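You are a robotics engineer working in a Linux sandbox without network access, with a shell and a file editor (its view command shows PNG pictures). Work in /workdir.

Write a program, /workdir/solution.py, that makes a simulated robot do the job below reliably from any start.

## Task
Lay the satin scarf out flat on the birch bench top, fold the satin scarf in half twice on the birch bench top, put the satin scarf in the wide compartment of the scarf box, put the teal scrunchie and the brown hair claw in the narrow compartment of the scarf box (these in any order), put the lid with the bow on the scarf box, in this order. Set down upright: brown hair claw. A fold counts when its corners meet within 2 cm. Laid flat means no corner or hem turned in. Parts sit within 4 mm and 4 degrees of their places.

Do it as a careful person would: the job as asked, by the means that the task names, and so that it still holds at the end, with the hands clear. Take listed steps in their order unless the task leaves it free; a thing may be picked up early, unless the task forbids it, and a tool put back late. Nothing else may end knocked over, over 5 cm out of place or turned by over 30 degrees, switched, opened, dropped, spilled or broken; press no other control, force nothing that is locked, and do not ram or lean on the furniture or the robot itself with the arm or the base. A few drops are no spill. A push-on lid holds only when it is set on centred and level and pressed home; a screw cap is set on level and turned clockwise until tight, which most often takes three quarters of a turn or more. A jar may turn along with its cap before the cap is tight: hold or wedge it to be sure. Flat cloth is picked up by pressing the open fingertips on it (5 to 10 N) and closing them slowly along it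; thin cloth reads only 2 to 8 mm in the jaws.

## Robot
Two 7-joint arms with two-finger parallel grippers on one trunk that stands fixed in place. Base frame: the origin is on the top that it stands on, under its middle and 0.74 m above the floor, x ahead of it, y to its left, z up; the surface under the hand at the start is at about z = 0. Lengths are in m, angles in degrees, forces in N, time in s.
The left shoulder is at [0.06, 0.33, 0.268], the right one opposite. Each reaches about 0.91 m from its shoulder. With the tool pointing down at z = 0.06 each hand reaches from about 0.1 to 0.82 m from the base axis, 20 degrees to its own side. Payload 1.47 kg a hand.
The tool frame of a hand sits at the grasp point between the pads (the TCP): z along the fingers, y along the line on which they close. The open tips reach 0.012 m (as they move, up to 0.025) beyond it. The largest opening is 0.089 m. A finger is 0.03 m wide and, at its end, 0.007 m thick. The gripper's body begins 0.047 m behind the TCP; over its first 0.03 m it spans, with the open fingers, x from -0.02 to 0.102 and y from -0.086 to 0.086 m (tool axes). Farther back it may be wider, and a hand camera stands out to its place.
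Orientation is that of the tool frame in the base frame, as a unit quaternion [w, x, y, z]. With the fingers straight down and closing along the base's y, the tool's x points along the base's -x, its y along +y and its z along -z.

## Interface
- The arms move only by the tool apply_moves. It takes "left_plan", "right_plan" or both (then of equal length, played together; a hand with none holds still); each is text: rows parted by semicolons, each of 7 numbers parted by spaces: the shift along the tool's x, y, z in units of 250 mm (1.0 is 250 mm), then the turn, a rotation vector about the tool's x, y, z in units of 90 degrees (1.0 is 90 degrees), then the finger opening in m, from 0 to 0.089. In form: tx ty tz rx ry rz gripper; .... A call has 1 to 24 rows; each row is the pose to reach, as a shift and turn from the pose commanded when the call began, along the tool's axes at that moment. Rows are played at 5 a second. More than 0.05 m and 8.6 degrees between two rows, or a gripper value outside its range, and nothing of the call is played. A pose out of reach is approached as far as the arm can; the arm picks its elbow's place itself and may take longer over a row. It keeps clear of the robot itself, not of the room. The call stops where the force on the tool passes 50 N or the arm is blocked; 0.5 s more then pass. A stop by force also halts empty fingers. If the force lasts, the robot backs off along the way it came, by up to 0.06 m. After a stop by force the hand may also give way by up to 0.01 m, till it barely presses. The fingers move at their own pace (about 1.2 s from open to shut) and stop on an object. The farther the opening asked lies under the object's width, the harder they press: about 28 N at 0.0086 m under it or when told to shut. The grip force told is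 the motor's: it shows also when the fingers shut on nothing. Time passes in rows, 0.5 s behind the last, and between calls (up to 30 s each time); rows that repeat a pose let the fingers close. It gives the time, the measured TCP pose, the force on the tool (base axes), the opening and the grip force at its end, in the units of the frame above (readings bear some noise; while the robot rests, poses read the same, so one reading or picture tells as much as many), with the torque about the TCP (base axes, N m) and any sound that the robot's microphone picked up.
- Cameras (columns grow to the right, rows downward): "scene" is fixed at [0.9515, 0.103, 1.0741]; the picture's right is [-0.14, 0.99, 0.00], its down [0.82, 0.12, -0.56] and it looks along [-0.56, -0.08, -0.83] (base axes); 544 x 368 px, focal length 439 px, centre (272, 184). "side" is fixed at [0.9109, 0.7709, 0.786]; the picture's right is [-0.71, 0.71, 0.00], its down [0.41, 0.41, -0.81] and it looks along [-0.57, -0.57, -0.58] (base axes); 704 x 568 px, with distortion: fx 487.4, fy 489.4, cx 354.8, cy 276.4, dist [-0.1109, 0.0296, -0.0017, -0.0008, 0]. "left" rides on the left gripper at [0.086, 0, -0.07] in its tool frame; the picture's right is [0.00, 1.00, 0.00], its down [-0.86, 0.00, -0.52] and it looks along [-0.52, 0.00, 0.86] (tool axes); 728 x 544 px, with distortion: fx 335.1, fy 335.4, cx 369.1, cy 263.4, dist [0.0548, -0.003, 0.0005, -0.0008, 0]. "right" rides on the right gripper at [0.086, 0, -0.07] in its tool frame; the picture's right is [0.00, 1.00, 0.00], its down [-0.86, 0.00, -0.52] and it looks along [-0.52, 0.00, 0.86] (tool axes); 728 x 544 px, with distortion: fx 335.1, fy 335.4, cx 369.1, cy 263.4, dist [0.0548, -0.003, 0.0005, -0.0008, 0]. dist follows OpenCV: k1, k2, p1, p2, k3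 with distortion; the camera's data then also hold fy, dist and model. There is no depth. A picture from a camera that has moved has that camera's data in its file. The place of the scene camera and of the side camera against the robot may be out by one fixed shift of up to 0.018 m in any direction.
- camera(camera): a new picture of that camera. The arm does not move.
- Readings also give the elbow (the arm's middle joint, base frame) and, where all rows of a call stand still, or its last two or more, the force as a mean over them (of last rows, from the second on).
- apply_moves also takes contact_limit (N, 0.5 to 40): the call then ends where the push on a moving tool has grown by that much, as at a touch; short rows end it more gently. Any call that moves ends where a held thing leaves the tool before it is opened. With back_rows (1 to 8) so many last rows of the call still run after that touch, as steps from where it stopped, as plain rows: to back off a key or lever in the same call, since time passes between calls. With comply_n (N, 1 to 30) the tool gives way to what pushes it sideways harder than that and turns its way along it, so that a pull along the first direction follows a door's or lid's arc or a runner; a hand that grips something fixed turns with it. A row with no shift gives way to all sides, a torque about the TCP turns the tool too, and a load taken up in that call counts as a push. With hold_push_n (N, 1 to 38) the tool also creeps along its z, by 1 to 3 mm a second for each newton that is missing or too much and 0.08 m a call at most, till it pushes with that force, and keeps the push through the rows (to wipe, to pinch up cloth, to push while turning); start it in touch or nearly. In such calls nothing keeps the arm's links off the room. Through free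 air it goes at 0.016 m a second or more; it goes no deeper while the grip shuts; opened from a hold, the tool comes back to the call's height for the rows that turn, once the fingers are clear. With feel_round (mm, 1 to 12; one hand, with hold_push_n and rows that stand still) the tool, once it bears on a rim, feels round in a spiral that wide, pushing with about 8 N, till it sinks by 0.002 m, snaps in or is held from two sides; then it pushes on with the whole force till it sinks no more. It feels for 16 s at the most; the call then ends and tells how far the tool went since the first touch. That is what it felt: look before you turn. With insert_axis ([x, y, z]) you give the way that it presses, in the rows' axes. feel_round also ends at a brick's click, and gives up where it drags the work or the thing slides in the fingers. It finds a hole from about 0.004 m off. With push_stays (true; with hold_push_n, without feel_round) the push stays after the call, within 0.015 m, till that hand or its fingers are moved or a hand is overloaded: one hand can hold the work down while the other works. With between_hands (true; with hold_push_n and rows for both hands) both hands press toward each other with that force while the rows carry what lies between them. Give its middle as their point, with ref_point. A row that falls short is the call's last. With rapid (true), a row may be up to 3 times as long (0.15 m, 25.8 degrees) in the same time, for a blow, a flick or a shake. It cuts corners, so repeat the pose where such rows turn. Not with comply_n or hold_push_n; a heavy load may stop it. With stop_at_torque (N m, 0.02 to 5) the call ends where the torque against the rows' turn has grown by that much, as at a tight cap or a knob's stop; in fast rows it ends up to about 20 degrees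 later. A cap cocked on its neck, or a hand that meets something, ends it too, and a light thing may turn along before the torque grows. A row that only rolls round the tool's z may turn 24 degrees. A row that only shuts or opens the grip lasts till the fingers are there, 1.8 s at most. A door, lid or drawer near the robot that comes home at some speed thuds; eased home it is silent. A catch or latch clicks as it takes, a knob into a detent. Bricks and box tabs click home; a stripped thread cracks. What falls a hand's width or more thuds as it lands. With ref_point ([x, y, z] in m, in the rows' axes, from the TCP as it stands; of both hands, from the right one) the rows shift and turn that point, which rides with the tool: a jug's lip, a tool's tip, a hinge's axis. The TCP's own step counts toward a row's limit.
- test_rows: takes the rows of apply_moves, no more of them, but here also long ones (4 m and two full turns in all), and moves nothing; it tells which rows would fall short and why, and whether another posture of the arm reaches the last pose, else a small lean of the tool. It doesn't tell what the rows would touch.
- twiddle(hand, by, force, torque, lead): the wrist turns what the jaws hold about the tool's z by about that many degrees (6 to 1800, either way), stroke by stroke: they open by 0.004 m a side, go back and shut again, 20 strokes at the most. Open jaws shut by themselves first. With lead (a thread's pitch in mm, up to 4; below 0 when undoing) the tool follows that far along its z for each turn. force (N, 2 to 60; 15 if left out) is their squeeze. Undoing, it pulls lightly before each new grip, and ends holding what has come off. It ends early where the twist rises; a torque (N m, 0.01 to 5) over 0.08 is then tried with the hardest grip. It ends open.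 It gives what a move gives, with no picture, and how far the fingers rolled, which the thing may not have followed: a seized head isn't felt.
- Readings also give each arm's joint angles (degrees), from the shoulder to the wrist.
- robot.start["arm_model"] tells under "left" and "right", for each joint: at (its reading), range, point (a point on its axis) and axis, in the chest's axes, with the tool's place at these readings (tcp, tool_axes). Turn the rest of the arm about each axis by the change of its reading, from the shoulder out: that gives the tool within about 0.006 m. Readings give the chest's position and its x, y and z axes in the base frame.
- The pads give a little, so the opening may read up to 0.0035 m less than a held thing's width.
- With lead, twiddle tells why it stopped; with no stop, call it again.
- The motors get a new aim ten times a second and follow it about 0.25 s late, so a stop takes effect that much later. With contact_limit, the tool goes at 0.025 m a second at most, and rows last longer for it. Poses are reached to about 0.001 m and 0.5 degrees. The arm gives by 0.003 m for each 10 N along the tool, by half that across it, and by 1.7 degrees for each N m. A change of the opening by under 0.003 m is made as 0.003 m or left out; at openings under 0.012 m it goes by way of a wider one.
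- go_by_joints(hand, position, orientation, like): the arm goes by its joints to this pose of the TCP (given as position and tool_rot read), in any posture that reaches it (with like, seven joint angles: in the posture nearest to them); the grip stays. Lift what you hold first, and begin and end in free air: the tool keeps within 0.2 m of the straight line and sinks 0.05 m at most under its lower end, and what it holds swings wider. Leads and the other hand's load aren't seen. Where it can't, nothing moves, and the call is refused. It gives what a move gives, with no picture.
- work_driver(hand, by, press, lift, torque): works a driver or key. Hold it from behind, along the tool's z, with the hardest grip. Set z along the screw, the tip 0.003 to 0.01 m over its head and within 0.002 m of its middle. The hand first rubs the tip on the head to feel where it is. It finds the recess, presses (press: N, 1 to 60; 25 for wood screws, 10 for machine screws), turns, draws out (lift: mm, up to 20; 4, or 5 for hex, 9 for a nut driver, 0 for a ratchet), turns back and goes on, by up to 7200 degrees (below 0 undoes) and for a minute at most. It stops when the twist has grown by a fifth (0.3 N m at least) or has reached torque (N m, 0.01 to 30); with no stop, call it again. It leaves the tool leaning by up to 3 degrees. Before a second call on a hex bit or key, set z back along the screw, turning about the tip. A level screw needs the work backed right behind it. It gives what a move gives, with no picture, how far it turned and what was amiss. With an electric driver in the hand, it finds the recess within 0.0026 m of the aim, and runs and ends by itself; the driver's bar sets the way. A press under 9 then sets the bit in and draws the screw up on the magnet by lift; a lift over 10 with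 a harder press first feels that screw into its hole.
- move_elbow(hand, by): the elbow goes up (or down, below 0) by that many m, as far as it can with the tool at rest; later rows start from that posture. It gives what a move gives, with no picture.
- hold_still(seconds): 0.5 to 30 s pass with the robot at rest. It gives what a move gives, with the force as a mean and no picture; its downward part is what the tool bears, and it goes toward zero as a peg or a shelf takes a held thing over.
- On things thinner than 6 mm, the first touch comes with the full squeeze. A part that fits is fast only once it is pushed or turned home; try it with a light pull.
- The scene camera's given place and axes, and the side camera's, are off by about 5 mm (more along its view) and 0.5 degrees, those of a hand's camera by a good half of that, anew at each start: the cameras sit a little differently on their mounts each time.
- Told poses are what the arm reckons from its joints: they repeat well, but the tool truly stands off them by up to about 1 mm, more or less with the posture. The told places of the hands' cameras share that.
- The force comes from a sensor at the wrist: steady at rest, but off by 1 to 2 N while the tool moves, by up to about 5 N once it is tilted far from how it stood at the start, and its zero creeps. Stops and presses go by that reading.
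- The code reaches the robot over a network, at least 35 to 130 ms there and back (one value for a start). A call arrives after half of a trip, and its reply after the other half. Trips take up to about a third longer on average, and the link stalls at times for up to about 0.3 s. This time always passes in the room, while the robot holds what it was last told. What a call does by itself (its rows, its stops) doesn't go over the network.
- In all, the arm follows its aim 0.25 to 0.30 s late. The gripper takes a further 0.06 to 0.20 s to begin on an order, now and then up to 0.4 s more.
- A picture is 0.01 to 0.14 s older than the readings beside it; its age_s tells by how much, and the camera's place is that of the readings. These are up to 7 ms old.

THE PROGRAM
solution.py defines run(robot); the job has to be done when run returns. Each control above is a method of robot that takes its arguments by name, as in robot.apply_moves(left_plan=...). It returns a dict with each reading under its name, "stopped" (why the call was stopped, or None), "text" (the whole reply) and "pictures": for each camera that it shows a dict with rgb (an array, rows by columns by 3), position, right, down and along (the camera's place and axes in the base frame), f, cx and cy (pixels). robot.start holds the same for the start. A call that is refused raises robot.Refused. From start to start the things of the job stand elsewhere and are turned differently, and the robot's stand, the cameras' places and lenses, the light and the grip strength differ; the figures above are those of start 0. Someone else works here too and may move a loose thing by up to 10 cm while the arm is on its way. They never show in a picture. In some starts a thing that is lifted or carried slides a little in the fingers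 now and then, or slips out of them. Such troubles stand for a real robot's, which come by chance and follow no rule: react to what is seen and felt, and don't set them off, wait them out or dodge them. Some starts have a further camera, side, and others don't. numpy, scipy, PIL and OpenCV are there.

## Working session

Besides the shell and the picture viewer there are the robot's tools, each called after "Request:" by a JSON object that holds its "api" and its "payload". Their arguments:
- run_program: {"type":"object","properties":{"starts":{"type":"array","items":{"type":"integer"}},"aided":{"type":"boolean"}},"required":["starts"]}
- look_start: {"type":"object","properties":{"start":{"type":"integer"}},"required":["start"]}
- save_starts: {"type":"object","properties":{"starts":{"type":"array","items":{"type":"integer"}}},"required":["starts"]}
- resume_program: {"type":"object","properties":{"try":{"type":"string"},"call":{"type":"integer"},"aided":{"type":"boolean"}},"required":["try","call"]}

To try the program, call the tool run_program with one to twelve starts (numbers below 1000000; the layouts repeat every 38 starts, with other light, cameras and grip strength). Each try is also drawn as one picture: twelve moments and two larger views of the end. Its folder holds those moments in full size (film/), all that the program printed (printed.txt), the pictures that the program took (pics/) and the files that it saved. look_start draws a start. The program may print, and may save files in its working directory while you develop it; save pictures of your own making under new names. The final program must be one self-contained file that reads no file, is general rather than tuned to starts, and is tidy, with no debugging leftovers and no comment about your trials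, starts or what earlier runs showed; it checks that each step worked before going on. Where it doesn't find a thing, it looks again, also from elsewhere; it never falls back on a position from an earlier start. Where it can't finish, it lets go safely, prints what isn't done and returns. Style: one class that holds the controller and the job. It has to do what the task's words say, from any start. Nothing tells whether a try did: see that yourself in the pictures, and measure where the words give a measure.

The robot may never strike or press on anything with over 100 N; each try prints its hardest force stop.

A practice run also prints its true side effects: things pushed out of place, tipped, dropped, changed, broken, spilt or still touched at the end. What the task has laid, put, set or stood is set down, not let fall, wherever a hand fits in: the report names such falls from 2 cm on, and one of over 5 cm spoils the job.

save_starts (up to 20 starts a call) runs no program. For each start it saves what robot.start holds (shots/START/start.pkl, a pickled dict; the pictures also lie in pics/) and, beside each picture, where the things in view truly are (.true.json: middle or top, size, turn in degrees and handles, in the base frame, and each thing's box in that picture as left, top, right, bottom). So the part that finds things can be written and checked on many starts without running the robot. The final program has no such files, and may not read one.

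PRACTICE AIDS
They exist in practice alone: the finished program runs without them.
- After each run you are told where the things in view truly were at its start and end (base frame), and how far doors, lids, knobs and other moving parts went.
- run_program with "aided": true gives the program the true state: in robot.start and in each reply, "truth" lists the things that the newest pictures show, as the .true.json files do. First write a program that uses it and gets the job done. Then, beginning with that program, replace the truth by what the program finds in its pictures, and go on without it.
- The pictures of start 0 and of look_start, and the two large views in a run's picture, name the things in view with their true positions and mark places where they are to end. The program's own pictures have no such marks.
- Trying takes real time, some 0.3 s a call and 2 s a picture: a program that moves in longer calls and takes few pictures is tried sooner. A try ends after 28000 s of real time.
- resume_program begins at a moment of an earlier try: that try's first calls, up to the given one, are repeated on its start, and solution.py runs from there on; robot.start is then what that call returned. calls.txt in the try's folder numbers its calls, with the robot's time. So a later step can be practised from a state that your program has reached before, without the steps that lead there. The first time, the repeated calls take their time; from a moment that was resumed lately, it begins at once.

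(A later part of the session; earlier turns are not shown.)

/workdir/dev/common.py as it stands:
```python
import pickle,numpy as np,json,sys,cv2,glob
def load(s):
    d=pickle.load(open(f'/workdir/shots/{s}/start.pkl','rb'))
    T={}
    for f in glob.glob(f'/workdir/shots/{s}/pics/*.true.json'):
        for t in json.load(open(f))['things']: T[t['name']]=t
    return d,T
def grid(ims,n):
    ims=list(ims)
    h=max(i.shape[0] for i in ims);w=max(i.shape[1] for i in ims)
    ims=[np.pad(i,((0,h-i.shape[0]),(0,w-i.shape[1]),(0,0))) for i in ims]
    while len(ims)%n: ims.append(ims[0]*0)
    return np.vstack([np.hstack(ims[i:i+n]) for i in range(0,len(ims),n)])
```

Request:
{"api": "run_program", "payload": {"starts": [3], "aided": true}}

```text
start 3: the program ran to its end; ended at 58 s after 40 calls; force stops 0; side effects: none; picture: runs/003_start3/film.png
truly, at the start (base frame, m): satin scarf middle [0.363, -0.017, 0.021], its own corners [[0.391, -0.078, 0.0], [0.435, 0.042, 0.0], [0.256, 0.061, 0.001], [0.25, -0.114, 0.0]], 29% lying open; birch bench top top [0.238, -0.03, 0.0], turned 90.0 degrees; wide compartment of the scarf box top [0.46, 0.335, 0.004], turned 90.0 degrees; teal scrunchie middle [0.241, 0.27, 0.014], its own corners [[0.251, 0.296, 0.015], [0.213, 0.275, 0.013], [0.24, 0.241, 0.013], [0.269, 0.277, 0.014]], 71% lying open; narrow compartment of the scarf box top [0.603, 0.335, 0.004], turned 90.0 degrees; brown hair claw middle [0.18, 0.212, 0.019], turned -129.0 degrees; scarf box middle [0.497, 0.335, 0.021], turned 90.0 degrees; scarf box lid middle [0.477, -0.421, 0.021], turned -85.0 degrees; small dish middle [0.21, 0.241, 0.005], turned -137.0 degrees
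truly, at the end (base frame, m): satin scarf middle [0.374, 0.035, 0.005], its own corners [[0.548, -0.052, 0.0], [0.491, 0.147, 0.0], [0.192, 0.11, 0.017], [0.429, 0.177, 0.0]], 49% lying open; birch bench top top [0.238, -0.03, 0.0], turned 90.0 degrees; wide compartment of the scarf box top [0.46, 0.335, 0.004], turned 90.0 degrees; teal scrunchie middle [0.241, 0.27, 0.014], its own corners [[0.251, 0.296, 0.015], [0.213, 0.275, 0.013], [0.24, 0.241, 0.013], [0.269, 0.277, 0.014]], 71% lying open; narrow compartment of the scarf box top [0.603, 0.335, 0.004], turned 90.0 degrees; brown hair claw middle [0.18, 0.212, 0.019], turned -129.0 degrees; scarf box middle [0.497, 0.335, 0.021], turned 90.0 degrees; scarf box lid middle [0.477, -0.421, 0.021], turned -85.0 degrees; small dish middle [0.21, 0.241, 0.005], turned -137.0 degrees; red scrunchie middle [0.24, -0.464, 0.014], its own corners [[0.263, -0.48, 0.014], [0.26, -0.444, 0.013], [0.216, -0.446, 0.013], [0.217, -0.48, 0.014]], 71% lying open; ribbon reel middle [0.15, -0.464, 0.015], turned 90.0 degrees; order tray middle [0.195, -0.505, 0.006], turned 90.0 degrees; pink hair claw middle [0.24, -0.546, 0.019], turned 90.0 degrees; hair pin tin middle [0.15, -0.546, 0.014], turned 90.0 degrees
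308, -0.4719, 0.0206] F[-0.3, 0.1, 0.0] gap 0.0019 27.8 | r [0.2876, -0.1116, 0.1631, 160.4157, -0.0935, 0.1325] F[-0.3, 0.1, -0.2] gap 0.0 22.3
{'name': 'satin scarf', 'centre': [0.344, -0.025, 0.041], 'corners': [[0.284, 0.056, 0.13], [0.246, -0.14, 0.0], [0.423, -0.125, 0.01], [0.422, 0.045, 0.031]], 'top_z': 0.165, 'own_corners': [[0.392, -0.067, 0.0], [0.378, 0.026, 0.0], [0.268, 0.03, 0.152], [0.246, -0.14, 0.0]], 'lies_open': 0.3}
w0.26 t=41.2 | l [0.3499, 0.0605, 0.4199, 89.8379, 0.0812, 0.0809] F[-0.1, 0.1, -0.1] gap 0.0019 28.0 | r [0.3494, -0.2003, 0.42, -89.8379, 0.1623, -0.1619] F[-0.1, 0.0, 0.0] gap 0.0 22.4
{'name': 'satin scarf', 'centre': [0.35, 0.052, 0.201], 'corners': [[0.279, 0.08, 0.116], [0.326, -0.01, 0.035], [0.423, 0.006, 0.033], [0.394, 0.107, 0.139]], 'top_z': 0.416, 'own_corners': [[0.368, 0.027, 0.0], [0.388, 0.082, 0.086], [0.35, 0.091, 0.404], [0.394, 0.107, 0.139]], 'lies_open': 0.11}
w0.28 t=42.8 | l [0.3502, 0.07, 0.4198, 89.8379, 0.0812, 0.0809] F[-0.1, -0.1, 0.0] gap 0.0019 27.8 | r [0.3492, -0.2099, 0.42, -89.8379, 0.1623, -0.1619] F[-0.1, 0.3, 0.1] gap 0.0 22.1
{'name': 'satin scarf', 'centre': [0.349, 0.06, 0.201], 'corners': [[0.282, 0.09, 0.115], [0.326, -0.009, 0.035], [0.421, 0.019, 0.032], [0.393, 0.12, 0.139]], 'top_z': 0.416, 'own_corners': [[0.362, 0.034, 0.0], [0.381, 0.092, 0.085], [0.35, 0.1, 0.404], [0.393, 0.12, 0.139]], 'lies_open': 0.11}
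w0.30 t=44.4 | l [0.3496, 0.0803, 0.4202, 89.8379, 0.0812, 0.0809] F[-0.2, -0.1, -0.1] gap 0.0019 27.8 | r [0.3492, -0.2201, 0.4203, -89.8379, 0.1623, -0.1619] F[-0.1, 0.2, 0.0] gap 0.0 22.9
{'name': 'satin scarf', 'centre': [0.349, 0.07, 0.202], 'corners': [[0.284, 0.099, 0.115], [0.328, -0.002, 0.036], [0.421, 0.031, 0.032], [0.392, 0.133, 0.14]], 'top_z': 0.417, 'own_corners': [[0.36, 0.041, 0.0], [0.381, 0.1, 0.086], [0.35, 0.111, 0.405], [0.392, 0.133, 0.14]], 'lies_open': 0.11}
{'name': 'satin scarf', 'centre': [0.375, 0.035, 0.006], 'corners': [[0.193, 0.099, 0.006], [0.402, -0.077, 0.007], [0.528, -0.107, 0.004], [0.491, 0.147, 0.0]], 'top_z': 0.04, 'own_corners': [[0.548, -0.052, 0.0], [0.491, 0.147, 0.0], [0.205, 0.1, 0.028], [0.429, 0.177, 0.0]], 'lies_open': 0.47}
{'name': 'satin scarf', 'centre': [0.374, 0.035, 0.005], 'corners': [[0.16, 0.091, 0.018], [0.524, -0.11, 0.017], [0.548, -0.052, 0.0], [0.232, 0.129, 0.013]], 'top_z': 0.027, 'own_corners': [[0.548, -0.052, 0.0], [0.491, 0.147, 0.0], [0.192, 0.11, 0.017], [0.429, 0.177, 0.0]], 'lies_open': 0.49}
```

```bash
cd /workdir; ls
```

```text
dev
pics
runs
shots
solution.py
start0
```

```bash
cd /workdir/runs/003_start3; ls -la --time-style=full-iso . pics film | head -70; head -c 6000 printed.txt; cut -c1-150 calls.txt
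```

```text
.:
total 1572
drwxr-xr-x 4 agent agent    4096 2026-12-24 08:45:41.294869203 +0000 .
drwxr-xr-x 3 agent agent    4096 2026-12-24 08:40:39.022856453 +0000 ..
-rw-r--r-- 1 agent agent     771 1970-01-01 00:00:00.000000000 +0000 calls.txt
drwxr-xr-x 2 agent agent    4096 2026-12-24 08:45:41.286869202 +0000 film
-rw-r--r-- 1 agent agent 1569164 1970-01-01 00:00:00.000000000 +0000 film.png
drwxr-xr-x 2 agent agent    4096 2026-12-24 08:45:30.793699657 +0000 pics
-rw-r--r-- 1 agent agent    7273 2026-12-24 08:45:27.694868629 +0000 printed.txt
-rw-r--r-- 1 agent agent    6217 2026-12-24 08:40:39.031404362 +0000 solution.py

film:
total 3488
drwxr-xr-x 2 agent agent   4096 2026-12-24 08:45:41.286869202 +0000 .
drwxr-xr-x 4 agent agent   4096 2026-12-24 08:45:41.294869203 +0000 ..
-rw-r--r-- 1 agent agent 321413 1970-01-01 00:00:00.000000000 +0000 00_0s.png
-rw-r--r-- 1 agent agent 274245 1970-01-01 00:00:00.000000000 +0000 01_5s.png
-rw-r--r-- 1 agent agent 270945 1970-01-01 00:00:00.000000000 +0000 02_16s.png
-rw-r--r-- 1 agent agent 269838 1970-01-01 00:00:00.000000000 +0000 03_23s.png
-rw-r--r-- 1 agent agent 269233 1970-01-01 00:00:00.000000000 +0000 04_29s.png
-rw-r--r-- 1 agent agent 320407 1970-01-01 00:00:00.000000000 +0000 05_33s.png
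-rw-r--r-- 1 agent agent 267063 1970-01-01 00:00:00.000000000 +0000 06_38s.png
-rw-r--r-- 1 agent agent 319960 1970-01-01 00:00:00.000000000 +0000 07_43s.png
-rw-r--r-- 1 agent agent 320182 1970-01-01 00:00:00.000000000 +0000 08_44s.png
-rw-r--r-- 1 agent agent 269523 1970-01-01 00:00:00.000000000 +0000 09_50s.png
-rw-r--r-- 1 agent agent 317875 1970-01-01 00:00:00.000000000 +0000 10_58s.png
-rw-r--r-- 1 agent agent 318107 1970-01-01 00:00:00.000000000 +0000 11_58s.png

pics:
total 10248
drwxr-xr-x 2 agent agent   4096 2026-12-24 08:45:30.793699657 +0000 .
drwxr-xr-x 4 agent agent   4096 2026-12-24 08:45:41.294869203 +0000 ..
-rw-r--r-- 1 agent agent    269 1970-01-01 00:00:00.000000000 +0000 000_left.json
-rw-r--r-- 1 agent agent 590265 1970-01-01 00:00:00.000000000 +0000 000_left.png
-rw-r--r-- 1 agent agent    272 1970-01-01 00:00:00.000000000 +0000 000_right.json
-rw-r--r-- 1 agent agent 497246 1970-01-01 00:00:00.000000000 +0000 000_right.png
-rw-r--r-- 1 agent agent    197 1970-01-01 00:00:00.000000000 +0000 000_scene.json
-rw-r--r-- 1 agent agent 302290 1970-01-01 00:00:00.000000000 +0000 000_scene.png
-rw-r--r-- 1 agent agent    278 1970-01-01 00:00:00.000000000 +0000 000_side.json
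-rw-r--r-- 1 agent agent 507533 1970-01-01 00:00:00.000000000 +0000 000_side.png
-rw-r--r-- 1 agent agent    277 1970-01-01 00:00:00.000000000 +0000 002_right.json
-rw-r--r-- 1 agent agent 514342 1970-01-01 00:00:00.000000000 +0000 002_right.png
-rw-r--r-- 1 agent agent    275 1970-01-01 00:00:00.000000000 +0000 004_right.json
-rw-r--r-- 1 agent agent 491319 1970-01-01 00:00:00.000000000 +0000 004_right.png
-rw-r--r-- 1 agent agent    276 1970-01-01 00:00:00.000000000 +0000 011_left.json
-rw-r--r-- 1 agent agent 575529 1970-01-01 00:00:00.000000000 +0000 011_left.png
-rw-r--r-- 1 agent agent    278 1970-01-01 00:00:00.000000000 +0000 012_right.json
-rw-r--r-- 1 agent agent 467408 1970-01-01 00:00:00.000000000 +0000 012_right.png
-rw-r--r-- 1 agent agent    278 1970-01-01 00:00:00.000000000 +0000 017_left.json
-rw-r--r-- 1 agent agent 569216 1970-01-01 00:00:00.000000000 +0000 017_left.png
-rw-r--r-- 1 agent agent    277 1970-01-01 00:00:00.000000000 +0000 022_right.json
-rw-r--r-- 1 agent agent 460994 1970-01-01 00:00:00.000000000 +0000 022_right.png
-rw-r--r-- 1 agent agent    278 1970-01-01 00:00:00.000000000 +0000 024_left.json
-rw-r--r-- 1 agent agent 575918 1970-01-01 00:00:00.000000000 +0000 024_left.png
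-rw-r--r-- 1 agent agent    276 1970-01-01 00:00:00.000000000 +0000 025_right.json
-rw-r--r-- 1 agent agent 477770 1970-01-01 00:00:00.000000000 +0000 025_right.png
-rw-r--r-- 1 agent agent    198 1970-01-01 00:00:00.000000000 +0000 026_scene.json
-rw-r--r-- 1 agent agent 302013 1970-01-01 00:00:00.000000000 +0000 026_scene.png
-rw-r--r-- 1 agent agent    198 1970-01-01 00:00:00.000000000 +0000 028_scene.json
-rw-r--r-- 1 agent agent 301510 1970-01-01 00:00:00.000000000 +0000 028_scene.png
-rw-r--r-- 1 agent agent    198 1970-01-01 00:00:00.000000000 +0000 032_scene.json
-rw-r--r-- 1 agent agent 300518 1970-01-01 00:00:00.000000000 +0000 032_scene.png
-rw-r--r-- 1 agent agent    198 1970-01-01 00:00:00.000000000 +0000 034_scene.json
-rw-r--r-- 1 agent agent 300374 1970-01-01 00:00:00.000000000 +0000 034_scene.png
-rw-r--r-- 1 agent agent    198 1970-01-01 00:00:00.000000000 +0000 036_scene.json
-rw-r--r-- 1 agent agent 300929 1970-01-01 00:00:00.000000000 +0000 036_scene.png
-rw-r--r-- 1 agent agent    277 1970-01-01 00:00:00.000000000 +0000 037_left.json
-rw-r--r-- 1 agent agent 598472 1970-01-01 00:00:00.000000000 +0000 037_left.png
-rw-r--r-- 1 agent agent    279 1970-01-01 00:00:00.000000000 +0000 038_side.json
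-rw-r--r-- 1 agent agent 504126 1970-01-01 00:00:00.000000000 +0000 038_side.png
<class 'list'> {'left': array([  0.4039    ,   0.4528    ,   0.2951    , 180.11459152,
         0.        ,   0.        ]), 'right': array([ 4.58000000e-01,  6.90000000e-02,  2.72400000e-01,  1.79885408e+02,
        1.14476777e-01, -1.14705959e-01])}
3.229231595993042 time_s: 2.0
left_position: [0.3497, 0.4497, 0.2796]
left_tool_rot: [0.001, 0.423, 0.906, 0.0]
left_wrist_force: [0.0, -0.1, 0.0]
left_torque: [0.03, 0.01, 0.01]
left_finger_gap: 0.0888
left_finger_force: 0.2
left_joint angles: [-23.8, -32.6, 1.0, 138.1, 0.7, 74.5, 106.9]
left_elbow: [-0.043, 0.283, 0.543]
right_position: [0.4005, -0.0504, 0.2503]
right_tool_rot: [-0.002, -0.261, 0.965, 0.0]
right_wrist_force: [0.1, 0.2, 0.2]
right_torque: [-0.02, 0.01, 0.01]
right_finger_gap: 0.0888
right_finger_force: 0.1
right_joint angles: [35.6, -6.1, 3.6, 120.0, 0.6, 66.4, -171.2]
right_elbow: [0.075, -0.315, 0.5651]
left joints allow a turn about the tool's z of: [360.0, -150.0]
right joints allow a turn about the tool's z of: [350.0, 0.0]
chest position: [0.0001, -0.0, 0.268]
chest axes: [[1.0, 0.0, 0.0], [0.0, 1.0, 0.0], [0.0, 0.0, 1.0]] [] ['stopped', 'text', 'time_s', 'left_position', 'left_tool_rot', 'left_wrist_force', 'left_torque', 'left_finger_gap', 'left_finger_force', 'left_joint angles', 'left_elbow', 'right_position', 'right_tool_rot', 'right_wrist_force', 'right_torque', 'right_finger_gap', 'right_finger_force', 'right_joint angles', 'right_elbow', "left joints allow a turn about the tool's z of", "right joints allow a turn about the tool's z of", 'chest position', 'chest axes', 'truth', 'pictures']
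2.167717456817627 taken ['stopped', 'text', 'taken', 'truth', 'pictures']
above t=16.3 | l [0.2804, 0.0437, 0.0607, -216.2536, 0.107, 0.3268] F[-0.6, -0.2, -0.1] gap 0.0396 0.1 | r [0.2726, -0.0948, 0.0608, 220.495, -0.2151, -0.0793] F[0.0, 0.1, 0.1] gap 0.0396 0.1
STOP stopped in row 3 (left hand): the force on the tool changed by as much as was asked; the commanded pose now lies on the row's line, as far along as the tool got
touch t=18.5 | l [0.2802, 0.043, 0.0261, -216.2536, -0.0733, 0.1446] F[-0.2, 0.2, 1.0] gap 0.0396 0.3
time_s: 22.9
left_position: [0.2807, 0.042, 0.0264]
left_tool_rot: [0.003, 0.311, 0.951, -0.004]
left_wrist_force: [0.0, 0.8, 7.3]
left_mean force: [0.02, 0.68, 7.13]
left_torque: [0.02, -0.02, 0.01]
left_finger_gap: 0.0024
left_finger_force: 28.0
left_joint angles: [84.2, 5.6, -30.5, 151.6, 7.6, 23.2, -169.3]
left_elbow: [0.094, 0.2589, 0.555]
right_position: [0.2726, -0.0948, 0.0607]
right_tool_rot: [0.0, -0.346, 0.938, -0.002]
right_wrist_force: [0.0, 0.1, 0.1]
right_mean force: [-0.04, 0.05, 0.07]
right_torque: [-0.01, 0.0, 0.0]
right_finger_gap: 0.0396
right_finger_force: 0.0
right_joint angles: [41.0, -9.6, 7.4, 159.5, 2.1, 30.1, -174.0]
right_elbow: [0.0581, -0.3228, 0.566]
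left joints allow a turn about the tool's z of: [10.0, -360.0]
chest position: [0.0001, -0.0, 0.268]
chest axes: [[1.0, 0.0, 0.0001], [0.0, 1.0, 0.0], [-0.0001, 0.0, 1.0]]
STOP stopped in row 3 (right hand): the force on the tool changed by as much as was asked; the commanded pose now lies on the row's line, as far along as the tool got
touch t=25.0 | r [0.273, -0.0954, 0.0266, 220.495, -0.1472, 0.0679] F[0.0, -0.1, 2.0] gap 0.04 0.4
time_s: 29.1
left_position: [0.2807, 0.0417, 0.0267]
left_tool_rot: [0.003, 0.311, 0.951, -0.004]
left_wrist_force: [-0.1, -1.0, 1.2]
left_mean force: [-0.13, -0.36, 1.13]
left_torque: [-0.08, -0.03, 0.01]
left_finger_gap: 0.0024
left_finger_force: 28.1
left_joint angles: [84.2, 5.6, -30.4, 151.6, 7.5, 23.2, -169.2]
left_elbow: [0.094, 0.2599, 0.5551]
right_position: [0.2735, -0.0931, 0.0268]
right_tool_rot: [0.0, -0.347, 0.938, -0.001]
right_wrist_force: [-0.5, 1.2, 6.9]
right_mean force: [-0.63, 0.86, 6.63]
right_torque: [0.06, 0.03, 0.0]
right_finger_gap: 0.0016
right_finger_force: 27.5
right_joint angles: [40.4, -1.8, 7.8, 159.9, 0.4, 21.9, -172.8]
right_elbow: [0.0879, -0.297, 0.5628]
right joints allow a turn about the tool's z of: [340.0, 0.0]
chest position: [0.0001, -0.0, 0.268]
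chest axes: [[1.0, 0.0, 0.0001], [0.0, 1.0, 0.0], [-0.0001, 0.0, 1.0]]
up t=30.6 | l [0.2808, 0.0428, 0.1063, -216.218, -0.5422, -0.1842] F[0.0, -1.0, -0.2] gap 0.0024 28.5 | r [0.2726, -0.0946, 0.104, 220.6025, -0.2547, 0.028] F[0.0, 1.1, 0.3] gap 0.0016 28.4
{'name': 'satin scarf', 'centre': [0.358, -0.03, 0.04], 'corners': [[0.248, -0.099, 0.055], [0.436, -0.105, 0.01], [0.443, 0.036, 0.043], [0.255, 0.059, 0.093]], 'top_z': 0.103, 'own_corners': [[0.389, -0.075, 0.0], [0.415, 0.03, 0.0], [0.259, 0.058, 0.091], [0.257, -0.094, 0.0]], 'lies_open': 0.26}
STOP stopped in row 8 (right hand): the held thing left the tool; the commanded pose is now the measured one
w0.22 t=32.8 | l [0.2935, 0.0415, 0.1678, -156.9308, -0.4719, 0.0206] F[-0.3, 0.1, 0.0] gap 0.0019 27.8 | r [0.2876, -0.1116, 0.1631, 160.4157, -0.0935, 0.1325] F[-0.3, 0.1, -0.2] gap 0.0 22.3
{'name': 'satin scarf', 'centre': [0.344, -0.025, 0.041], 'corners': [[0.284, 0.056, 0.13], [0.246, -0.14, 0.0], [0.423, -0.125, 0.01], [0.422, 0.045, 0.031]], 'top_z': 0.165, 'own_corners': [[0.392, -0.067, 0.0], [0.378, 0.026, 0.0], [0.268, 0.03, 0.152], [0.246, -0.14, 0.0]], 'lies_open': 0.3}
w0.26 t=41.2 | l [0.3499, 0.0605, 0.4199, 89.8379, 0.0812, 0.0809] F[-0.1, 0.1, -0.1] gap 0.0019 28.0 | r [0.3494, -0.2003, 0.42, -89.8379, 0.1623, -0.1619] F[-0.1, 0.0, 0.0] gap 0.0 22.4
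{'name': 'satin scarf', 'centre': [0.35, 0.052, 0.201], 'corners': [[0.279, 0.08, 0.116], [0.326, -0.01, 0.035], [0.423, 0.006, 0.033], [0.394, 0.107, 0.139]], 'top_z': 0.416, 'own_corners': [[0.368, 0.027, 0.0], [0.388, 0.082, 0.086], [0.35, 0.091, 0.404], [0.394, 0.107, 0.139]], 'lies_open': 0.11}
w0.28 t=42.8 | l [0.3502, 0.07, 0.4198, 89.8379, 0.0812, 0.0809] F[-0.1, -0.1, 0.0] gap 0.0019 27.8 | r [0.3492, -0.2099, 0.42, -89.8379, 0.1623, -0.1619] F[-0.1, 0.3, 0.1] gap 0.0 22.1
{'name': 'satin scarf', 'centre': [0.349, 0.06, 0.201], 'corners': [[0.282, 0.09, 0.115], [0.326, -0.009, 0.031 2.0 s apply_moves
2 2.1 s camera
3 3.8 s apply_moves
4 3.9 s camera
5 5.5 s apply_moves
6 10.9 s apply_moves
7 16.3 s apply_moves
8 16.4 s camera
9 16.4 s camera
10 17.3 s apply_moves
11 18.5 s apply_moves
12 22.9 s apply_moves
13 23.0 s camera
14 23.8 s apply_moves
15 25.0 s apply_moves
16 29.1 s apply_moves
17 29.1 s camera
18 30.6 s apply_moves
19 30.6 s camera
20 30.7 s camera
21 30.8 s camera
22 32.8 s apply_moves
23 33.0 s camera
24 38.4 s apply_moves
25 41.2 s apply_moves
26 41.3 s camera
27 42.8 s apply_moves
28 43.0 s camera
29 44.4 s apply_moves
30 44.5 s camera
31 44.6 s camera
32 44.6 s camera
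33 50.1 s apply_moves
34 54.3 s apply_moves
35 54.3 s camera
36 56.4 s apply_moves
37 58.0 s apply_moves
38 58.0 s camera
39 58.1 s camera
40 58.2 s camera
```

View /workdir/runs/003_start3/film.png

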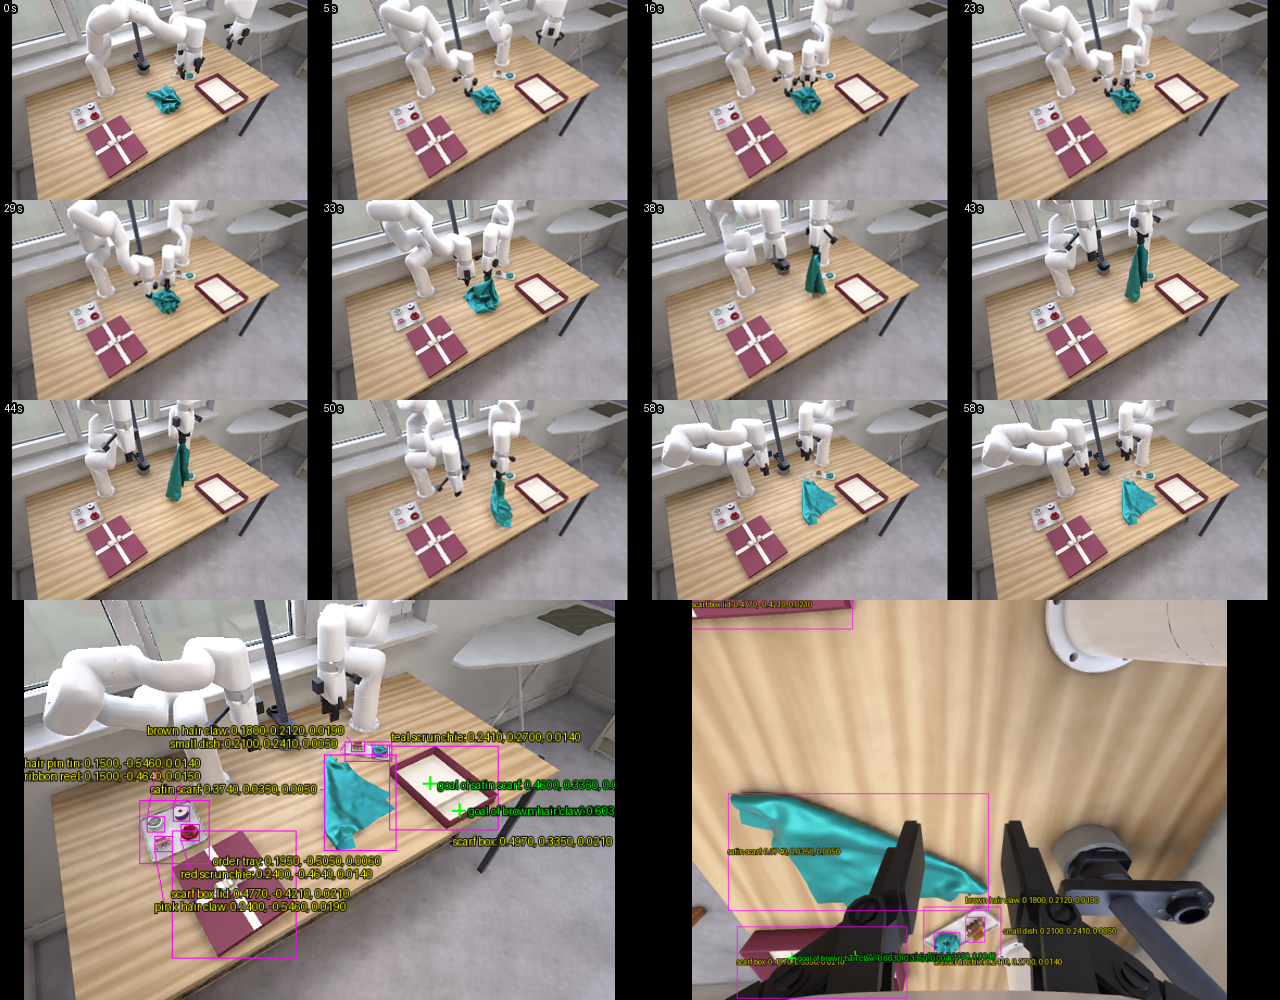

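```bash
cd /workdir; cat > dev/mont.py <<'E'
import sys,glob,os
from common import *
# mont.py rundir ncols scale patterns...
d,n,s=sys.argv[1],int(sys.argv[2]),float(sys.argv[3])
fs=[f for p in sys.argv[4:] for f in sorted(glob.glob(f'/workdir/runs/{d}*/{p}')) if f.endswith(('.png','.jpg'))]
ims=[]
for f in fs:
    im=cv2.imread(f);k=s if s<10 else s/im.shape[1];im=cv2.resize(im,None,fx=k,fy=k,interpolation=cv2.INTER_AREA if k<1 else cv2.INTER_CUBIC);cv2.putText(im,f.split('/')[3]+' '+os.path.basename(f)[:-4],(3,14),0,.45,(0,0,255),1);ims.append(im)
g=grid(ims,n);cv2.imwrite('/workdir/dev/m.png',g);print(len(fs),g.shape)
E
python3 dev/mont.py 003 3 0.8 'pics/00[24]_right*' 'pics/01*' 'pics/02[245]*' 'pics/039*' 'pics/04*'; ls -la --time-style=full-iso pics | head
```

```text
12 (1816, 1746, 3)
total 8
drwxr-xr-x 2 agent agent 4096 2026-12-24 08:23:31.910813131 +0000 .
drwxr-xr-x 7 agent agent 4096 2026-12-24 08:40:39.022856453 +0000 ..
```

View /workdir/dev/m.png

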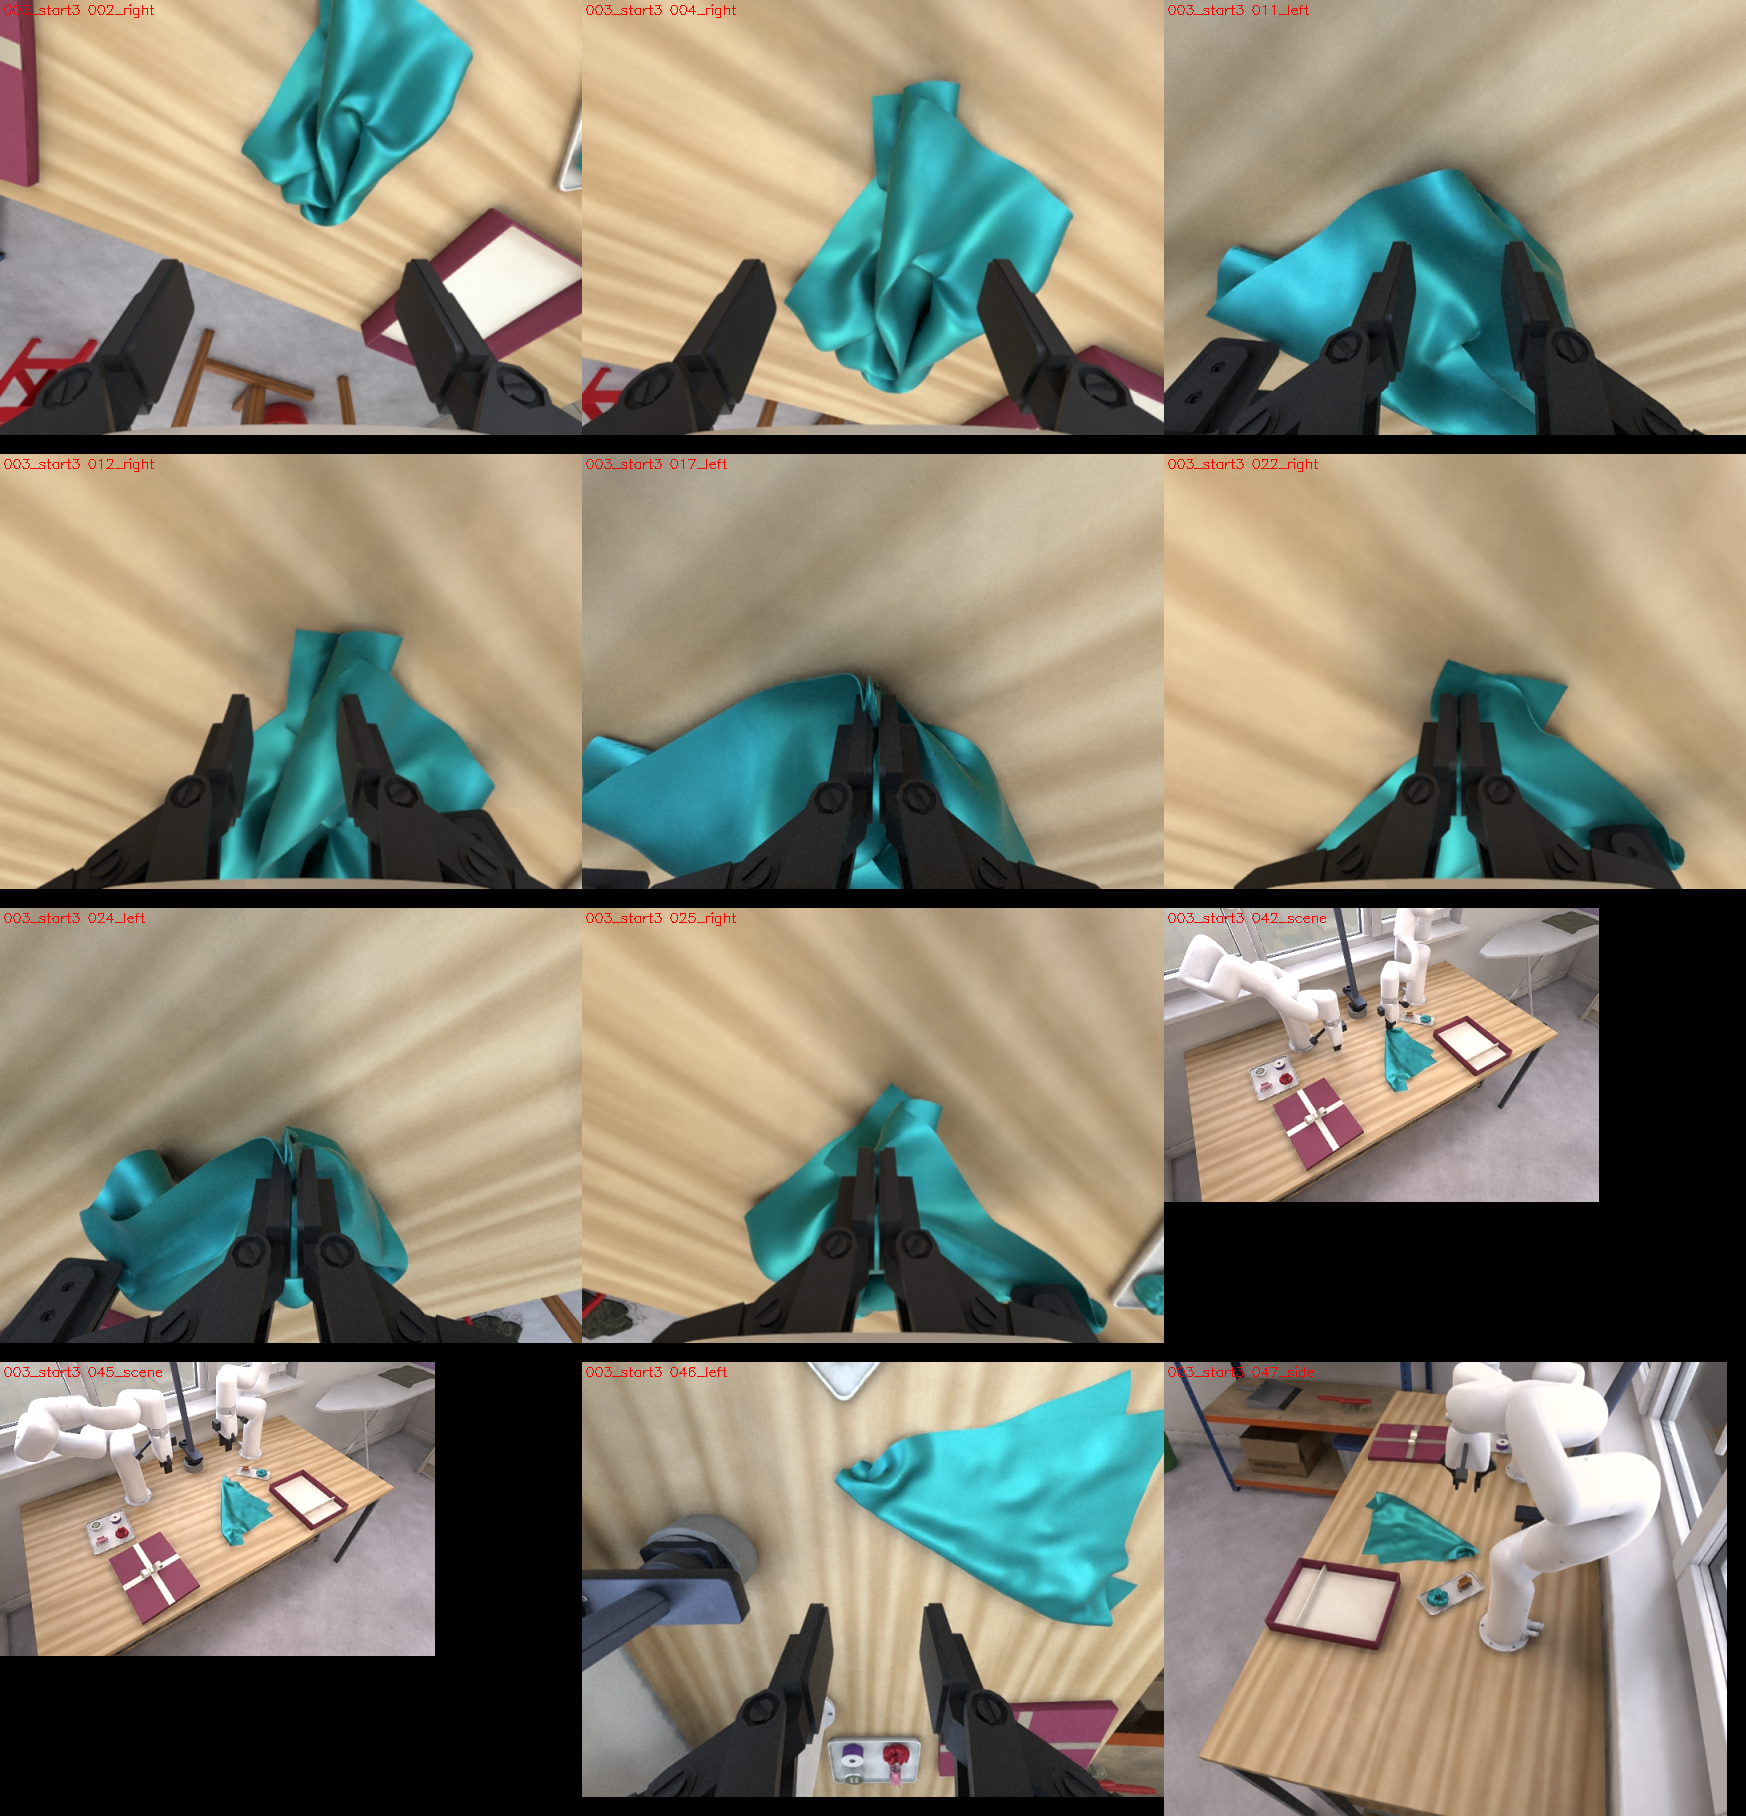

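```bash
cd /workdir; cat > dev/base0.py <<'E'
import time
import numpy as np
import cv2
from scipy.spatial.transform import Rotation as Rot

HANDS = ("left", "right")
OPEN = 0.088
TIP = 0.026
def unit(v):
    v=np.asarray(v,float);return v/max(np.linalg.norm(v),1e-9)
def heading(v): return np.degrees(np.arctan2(v[1],v[0]))
def way(a): return np.array([np.cos(np.radians(a)),np.sin(np.radians(a))])

class Job:
    def __init__(self, robot):
        self.robot = robot
        self.last = robot.start
        self.T={}
        self.note(robot.start)
        if 'left_position' not in self.last: self.last=robot.hold_still(seconds=.5)
        self.shoulder = {"left": np.array([.06,.33]), "right": np.array([.06,-.33])}
        self.aim = {}
        self.grip = {}
        self.t0=time.time()
        for h in HANDS:
            self.resync(h)
            self.grip[h] = min(OPEN,self.last[h+'_finger_gap']) if self.last[h + "_finger_force"] < 3 else 0.0

    def note(self,r):
        for t in r.get('truth',[]): self.T[t['name']]=t

    @staticmethod
    def frame(pose):
        # pose[4:6]: the way and the angle by which the wrist leans from over the tips
        return Rot.from_rotvec([-pose[5], pose[4], 0], degrees=True) * Rot.from_euler("ZX", [pose[3], 180], degrees=True)

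    def tcp(self,pose):
        return pose[:3]-self.frame(pose).apply([0,0,TIP])

    def azimuth(self, hand, p):
        return heading(np.asarray(p[:2]) - self.shoulder[hand])

    def measured(self, hand):
        w, x, y, z = self.last[hand + "_tool_rot"]
        rot = Rot.from_quat([x, y, z, w])
        along = rot.apply([0, 0, 1])
        p = np.array(self.last[hand + "_position"])+TIP*along
        lean = -unit(along[:2]) * np.degrees(np.arctan2(np.linalg.norm(along[:2]), -along[2]))
        side = (Rot.from_rotvec([-lean[1],lean[0],0], degrees=True).inv() * rot).apply([1, 0, 0])
        yaw = heading(side)
        near = self.aim[hand][3] if hand in self.aim else self.azimuth(hand, p) + self.last[hand + "_joint angles"][6] * (1 if hand == "left" else -1)
        return np.r_[p, near + (yaw - near + 180) % 360 - 180, lean[:2]]

    def resync(self, hand):
        self.aim[hand] = self.measured(hand)

    def pose(self, hand, p, yaw, lean=(0, 0)):
        q=np.r_[p,yaw,lean].astype(float)
        a = self.azimuth(hand, q[:3]-self.frame(q).apply([0,0,.27]))
        q[3]=a + (yaw - a + 180) % 360 - 180
        return q

    def view(self,hand,at,dist,yaw,lean=31):
        q=np.r_[0,0,0,yaw,-lean*way(yaw)]
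        R=self.frame(q)
        q[:3]=np.asarray(at)-dist*R.apply([-.516,0,.857])-R.apply([.086,0,-.07-TIP])
        return self.pose(hand,q[:3],yaw,q[4:])

    def play(self, rows, grips=None, **opts):
        n = len(next(iter(rows.values())))
        for i in range(0, n, 24):
            plans = {}
            for h, poses in rows.items():
                back = self.frame(self.aim[h]).inv()
                text = []
                for k in range(i, min(n, i + 24)):
                    q = poses[k]
                    if grips and h in grips:
                        self.grip[h] = np.broadcast_to(grips[h], n)[k]
                    v = np.r_[back.apply(self.tcp(q) - self.tcp(self.aim[h])) / 0.25, (back * self.frame(q)).as_rotvec(degrees=True) / 90, self.grip[h]]
                    text.append(" ".join(f"{x:.5f}" for x in v))
                plans[h + "_plan"] = "; ".join(text)
            t=time.time();ts=self.last['time_s']
            self.last = self.robot.apply_moves(**plans, **opts)
            print('   call rows',len(text),list(rows),opts,'sim %.1f wall %.1f'%(self.last['time_s']-ts,time.time()-t),[np.round(self.measured(h)-rows[h][min(n,i+24)-1],4).tolist() for h in rows],self.last.get('sound',''))
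            for h, poses in rows.items():
                self.aim[h] = np.array(poses[min(n, i + 24) - 1], float)
                if self.last["stopped"] or "hold_push_n" in opts or np.linalg.norm(self.measured(h)[:3]-self.aim[h][:3])>.002:
                    self.resync(h)
            if self.last["stopped"]:
                print("STOP", self.last["stopped"])
                return False
        return True

    def move(self, goals, step=0.04, turn=8.0, grips=None, rest=0, **opts):
        if opts.get('rapid'): step,turn=.09,20
        goals = {h: np.atleast_2d(g) for h, g in goals.items()}
        at = {h: self.aim[h] for h in goals}
        rows = {h: [] for h in goals}
        for k in range(len(next(iter(goals.values())))):
            n = 1
            for h in goals:
                d = goals[h][k] - at[h]
                n = max(n, np.linalg.norm(d[:3]) / step, (abs(d[3]) + np.linalg.norm(d[4:])) / turn)
            n = int(np.ceil(n))
            for h in goals:
                rows[h] += list(np.linspace(at[h], goals[h][k], n + 1)[1:])
                at[h] = goals[h][k]
        for h in goals:
            rows[h] += [at[h]] * rest
        return self.play(rows, grips, **opts)

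    def shot(self, cam):
        r = self.robot.camera(camera=cam)
        self.note(r)
        return r["pictures"][cam]

    def corners(self,tag,cam='scene'):
        self.shot(cam);t=self.T['satin scarf']
        print('##',tag,t['own_corners'],t['lies_open'],'top',t['top_z'],'c',t['centre'])
        return np.array(t['own_corners'])

    def show(self, tag, hands=HANDS):
        print(tag, "t=%.1f w=%.0f" % (self.last["time_s"],time.time()-self.t0), *[f"| {h[0]} {np.round(self.measured(h),3).tolist()} F{self.last[h+'_wrist_force']} gap {self.last[h+'_finger_gap']} {self.last[h+'_finger_force']}" for h in hands])

    def up(self,P,dz): return {h:p+[0,0,dz,0,0,0] for h,p in P.items()}

    def pinch(self,P,g=.03,push=7):
        self.move(self.up(P,.07),grips={h:g for h in P},rapid=True)
        self.move(self.up(P,.003),step=.025)
        self.play({h:[self.aim[h]]*7 for h in P},{h:np.r_[g,g,np.linspace(g,0,5)[1:],0] for h in P},hold_push_n=push)
        self.show('pinched',list(P))
E
cat > dev/e2.py <<'E'

def cloth(j,var):
    C=j.corners('start');c=np.array(j.T['satin scarf']['centre'])
    j.move({'right':j.view('right',c,.36,90),'left':j.pose('left',[.35,.35,.25],-90)},rapid=True)
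    j.shot('right')
    P={}
    for h,k,yaw in(('left',2,-90),('right',3,90)):
        d=unit((c-C[k])[:2])
        P[h]=j.pose(h,np.r_[C[k][:2]+d*.018,0],yaw,-15*way(yaw))
    j.pinch(P,.035)
    j.shot('left');j.shot('right')
    j.move(j.up(P,.1),step=.03)
    y0=-.05
    def both(x,z,w,lx=0): return {h:j.pose(h,[x,y0+s*w/2,z],-90*s,(lx,15*s)) for h,s in(('left',1),('right',-1))}
    def path(L): return {h:[p[h] for p in L] for h in HANDS}
    j.move(both(.48,.32,.24),rest=1)
    j.show('hang');j.corners('hang')
    for w in(.25,.26,.27,.28,.29):
        j.move(both(.48,.32,w),rest=2)
        j.show('w%.3f'%w)
        if j.last['right_wrist_force'][1]-j.last['left_wrist_force'][1]>2:break
    j.corners('taut');j.shot('left')
    w-=.005
    j.move(path([both(.52,.31,w),both(.42,.16,w),both(.23,.02,w),both(.21,.006,w)]),step=.03)
    j.corners('laid');j.shot('left')
    j.move({h:j.aim[h] for h in HANDS},grips={h:.035 for h in HANDS},rest=2)
    j.move(j.up(j.aim,.07));j.shot('left');j.shot('right')
    j.move({'right':j.view('right',[.35,y0,0],.36,90),'left':j.pose('left',[.35,.3,.2],-90)},rapid=True)
    C=j.corners('flat','right')
    # fold near edge to far edge
    u=unit((C[0]+C[1]-C[2]-C[3])[:2]);v=np.array([-u[1],u[0]])
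    P={};Q={}
    for h,k,m,s in(('left',2,1,1),('right',3,0,-1)):
        P[h]=j.pose(h,np.r_[C[k][:2]+u*.008-v*s*.016,0],heading(-s*v),15*s*v)
        Q[h]=j.pose(h,np.r_[C[m][:2]-u*.01-v*s*.016,.008],heading(-s*v),15*s*v+u*(0,30)[var])
    j.pinch(P,.03);j.shot('left');j.shot('right')
    L=[]
    for a in np.linspace(0,1,13)[1:]:
        L.append({h:P[h]+(Q[h]-P[h])*(1-np.cos(np.pi*a))/2+[0,0,.11*np.sin(np.pi*a),0,0,0] for h in HANDS})
    j.move(path(L[:6]));j.shot('left');j.corners('mid')
    j.move(path(L[6:]));j.shot('left');j.corners('down','right')
    j.move({h:j.aim[h] for h in HANDS},grips={h:.025 for h in HANDS},rest=2)
    j.move({h:j.aim[h]+np.r_[u*.03,.06,0,0,0] for h in HANDS},step=.02);j.shot('left');j.shot('right')
    j.move({'right':j.view('right',[.42,y0,0],.36,90),'left':j.pose('left',[.35,.3,.2],-90)},rapid=True)
    C=j.corners('fold1','right')

def rigid(j,var):
    T=j.T
    box=T['scarf box'];lid=T['scarf box lid'];dish=T['small dish'];nar=T['narrow compartment of the scarf box']
    j.move({'left':j.view('left',box['centre'],.3,90),'right':j.view('right',lid['centre'],.3,90)},rapid=True)
    j.shot('left');j.shot('right');j.shot('scene')
    j.move({'left':j.view('left',dish['centre'],.2,0,0),'right':j.view('right',lid['centre'],.17,lid['yaw']%180-90,0)},rapid=True)
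    j.shot('left');j.shot('right')
    def sym(h,p,yaw):
        a=j.azimuth(h,p);return j.pose(h,p,a+(yaw-a+90)%180-90)
    for name,s,g,shut in(('brown hair claw',1,.05,0),('teal scrunchie',-1,.085,(.04,.0)[var])):
        t=T[name];h='left'
        P=sym(h,np.r_[t['centre'][:2],.009],t.get('yaw',dish['yaw']))
        j.move({h:P+[0,0,.08,0,0,0]},grips={h:g},rapid=True);j.shot(h)
        j.move({h:P},step=.025);j.shot(h)
        if s<0:
            for gg in(.06,.05): j.move({h:P},grips={h:gg},rest=1);j.show('sq',[h])
        j.move({h:P},grips={h:shut},rest=2);j.show('held',[h])
        j.move({h:P+[0,0,.1,0,0,0]});j.shot(h);j.show('up',[h]);print(T[name])
        Q=sym(h,np.r_[nar['top'][:2]+way(nar['yaw'])*s*.045,.011],nar['yaw']+90)
        j.move({h:Q+[0,0,.08,0,0,0]});j.shot(h)
        j.move({h:Q},step=.02);j.show('down',[h]);j.shot(h)
        j.move({h:Q},grips={h:.04 if s>0 else .07},rest=2)
        j.move({h:Q+[0,0,.12,0,0,0]});j.shot(h);print(T[name])
    h='right'
    P=sym(h,np.r_[lid['centre'][:2],.024],lid['yaw']+(0,90)[var])
    j.move({'left':j.pose('left',[.3,.55,.25],0),h:P+[0,0,.06,0,0,0]},grips={h:.05 if var==0 else .088},rapid=True);j.shot(h)
    j.move({h:P+[0,0,.015,0,0,0]},step=.025)
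    j.move({h:P+[0,0,-.025,0,0,0]},step=.005,contact_limit=3);j.show('touch',[h]);j.shot(h)
    P=j.aim[h]+[0,0,(.004,.014)[var],0,0,0]
    j.move({h:P})
    j.move({h:P},grips={h:0},rest=2);j.show('held',[h])
    j.move({h:P+[0,0,.1,0,0,0]},rest=2);j.shot(h);j.show('up',[h]);print(T['scarf box lid'],j.last['text'])
    Q=sym(h,np.r_[box['centre'][:2],P[2]+.1],box['yaw']+(0,90)[var])
    j.move({h:Q});j.shot(h);print(T['scarf box lid'])
    j.move({h:Q-[0,0,.05,0,0,0]},step=.02);j.shot(h);j.shot('scene');print(T['scarf box lid'],T['scarf box'])
    j.move({h:Q-[0,0,.09,0,0,0]},step=.005,contact_limit=8);j.show('seated',[h]);j.shot(h);print(T['scarf box lid'],j.last['text'])
    j.move({h:j.aim[h]},grips={h:.05},rest=2)
    j.move({h:j.aim[h]+[0,0,.15,0,0,0]});j.shot(h);j.shot('scene');print(T['scarf box lid'],T['scarf box'])

def run(robot):
    j=Job(robot)
    x=round(j.T['satin scarf']['centre'][0],3)
    {.382:lambda:cloth(j,0),.321:lambda:cloth(j,1),.363:lambda:rigid(j,0),.381:lambda:rigid(j,1)}[x]()
E
cat dev/base0.py dev/e2.py > solution.py
```

```text
(no output)
```

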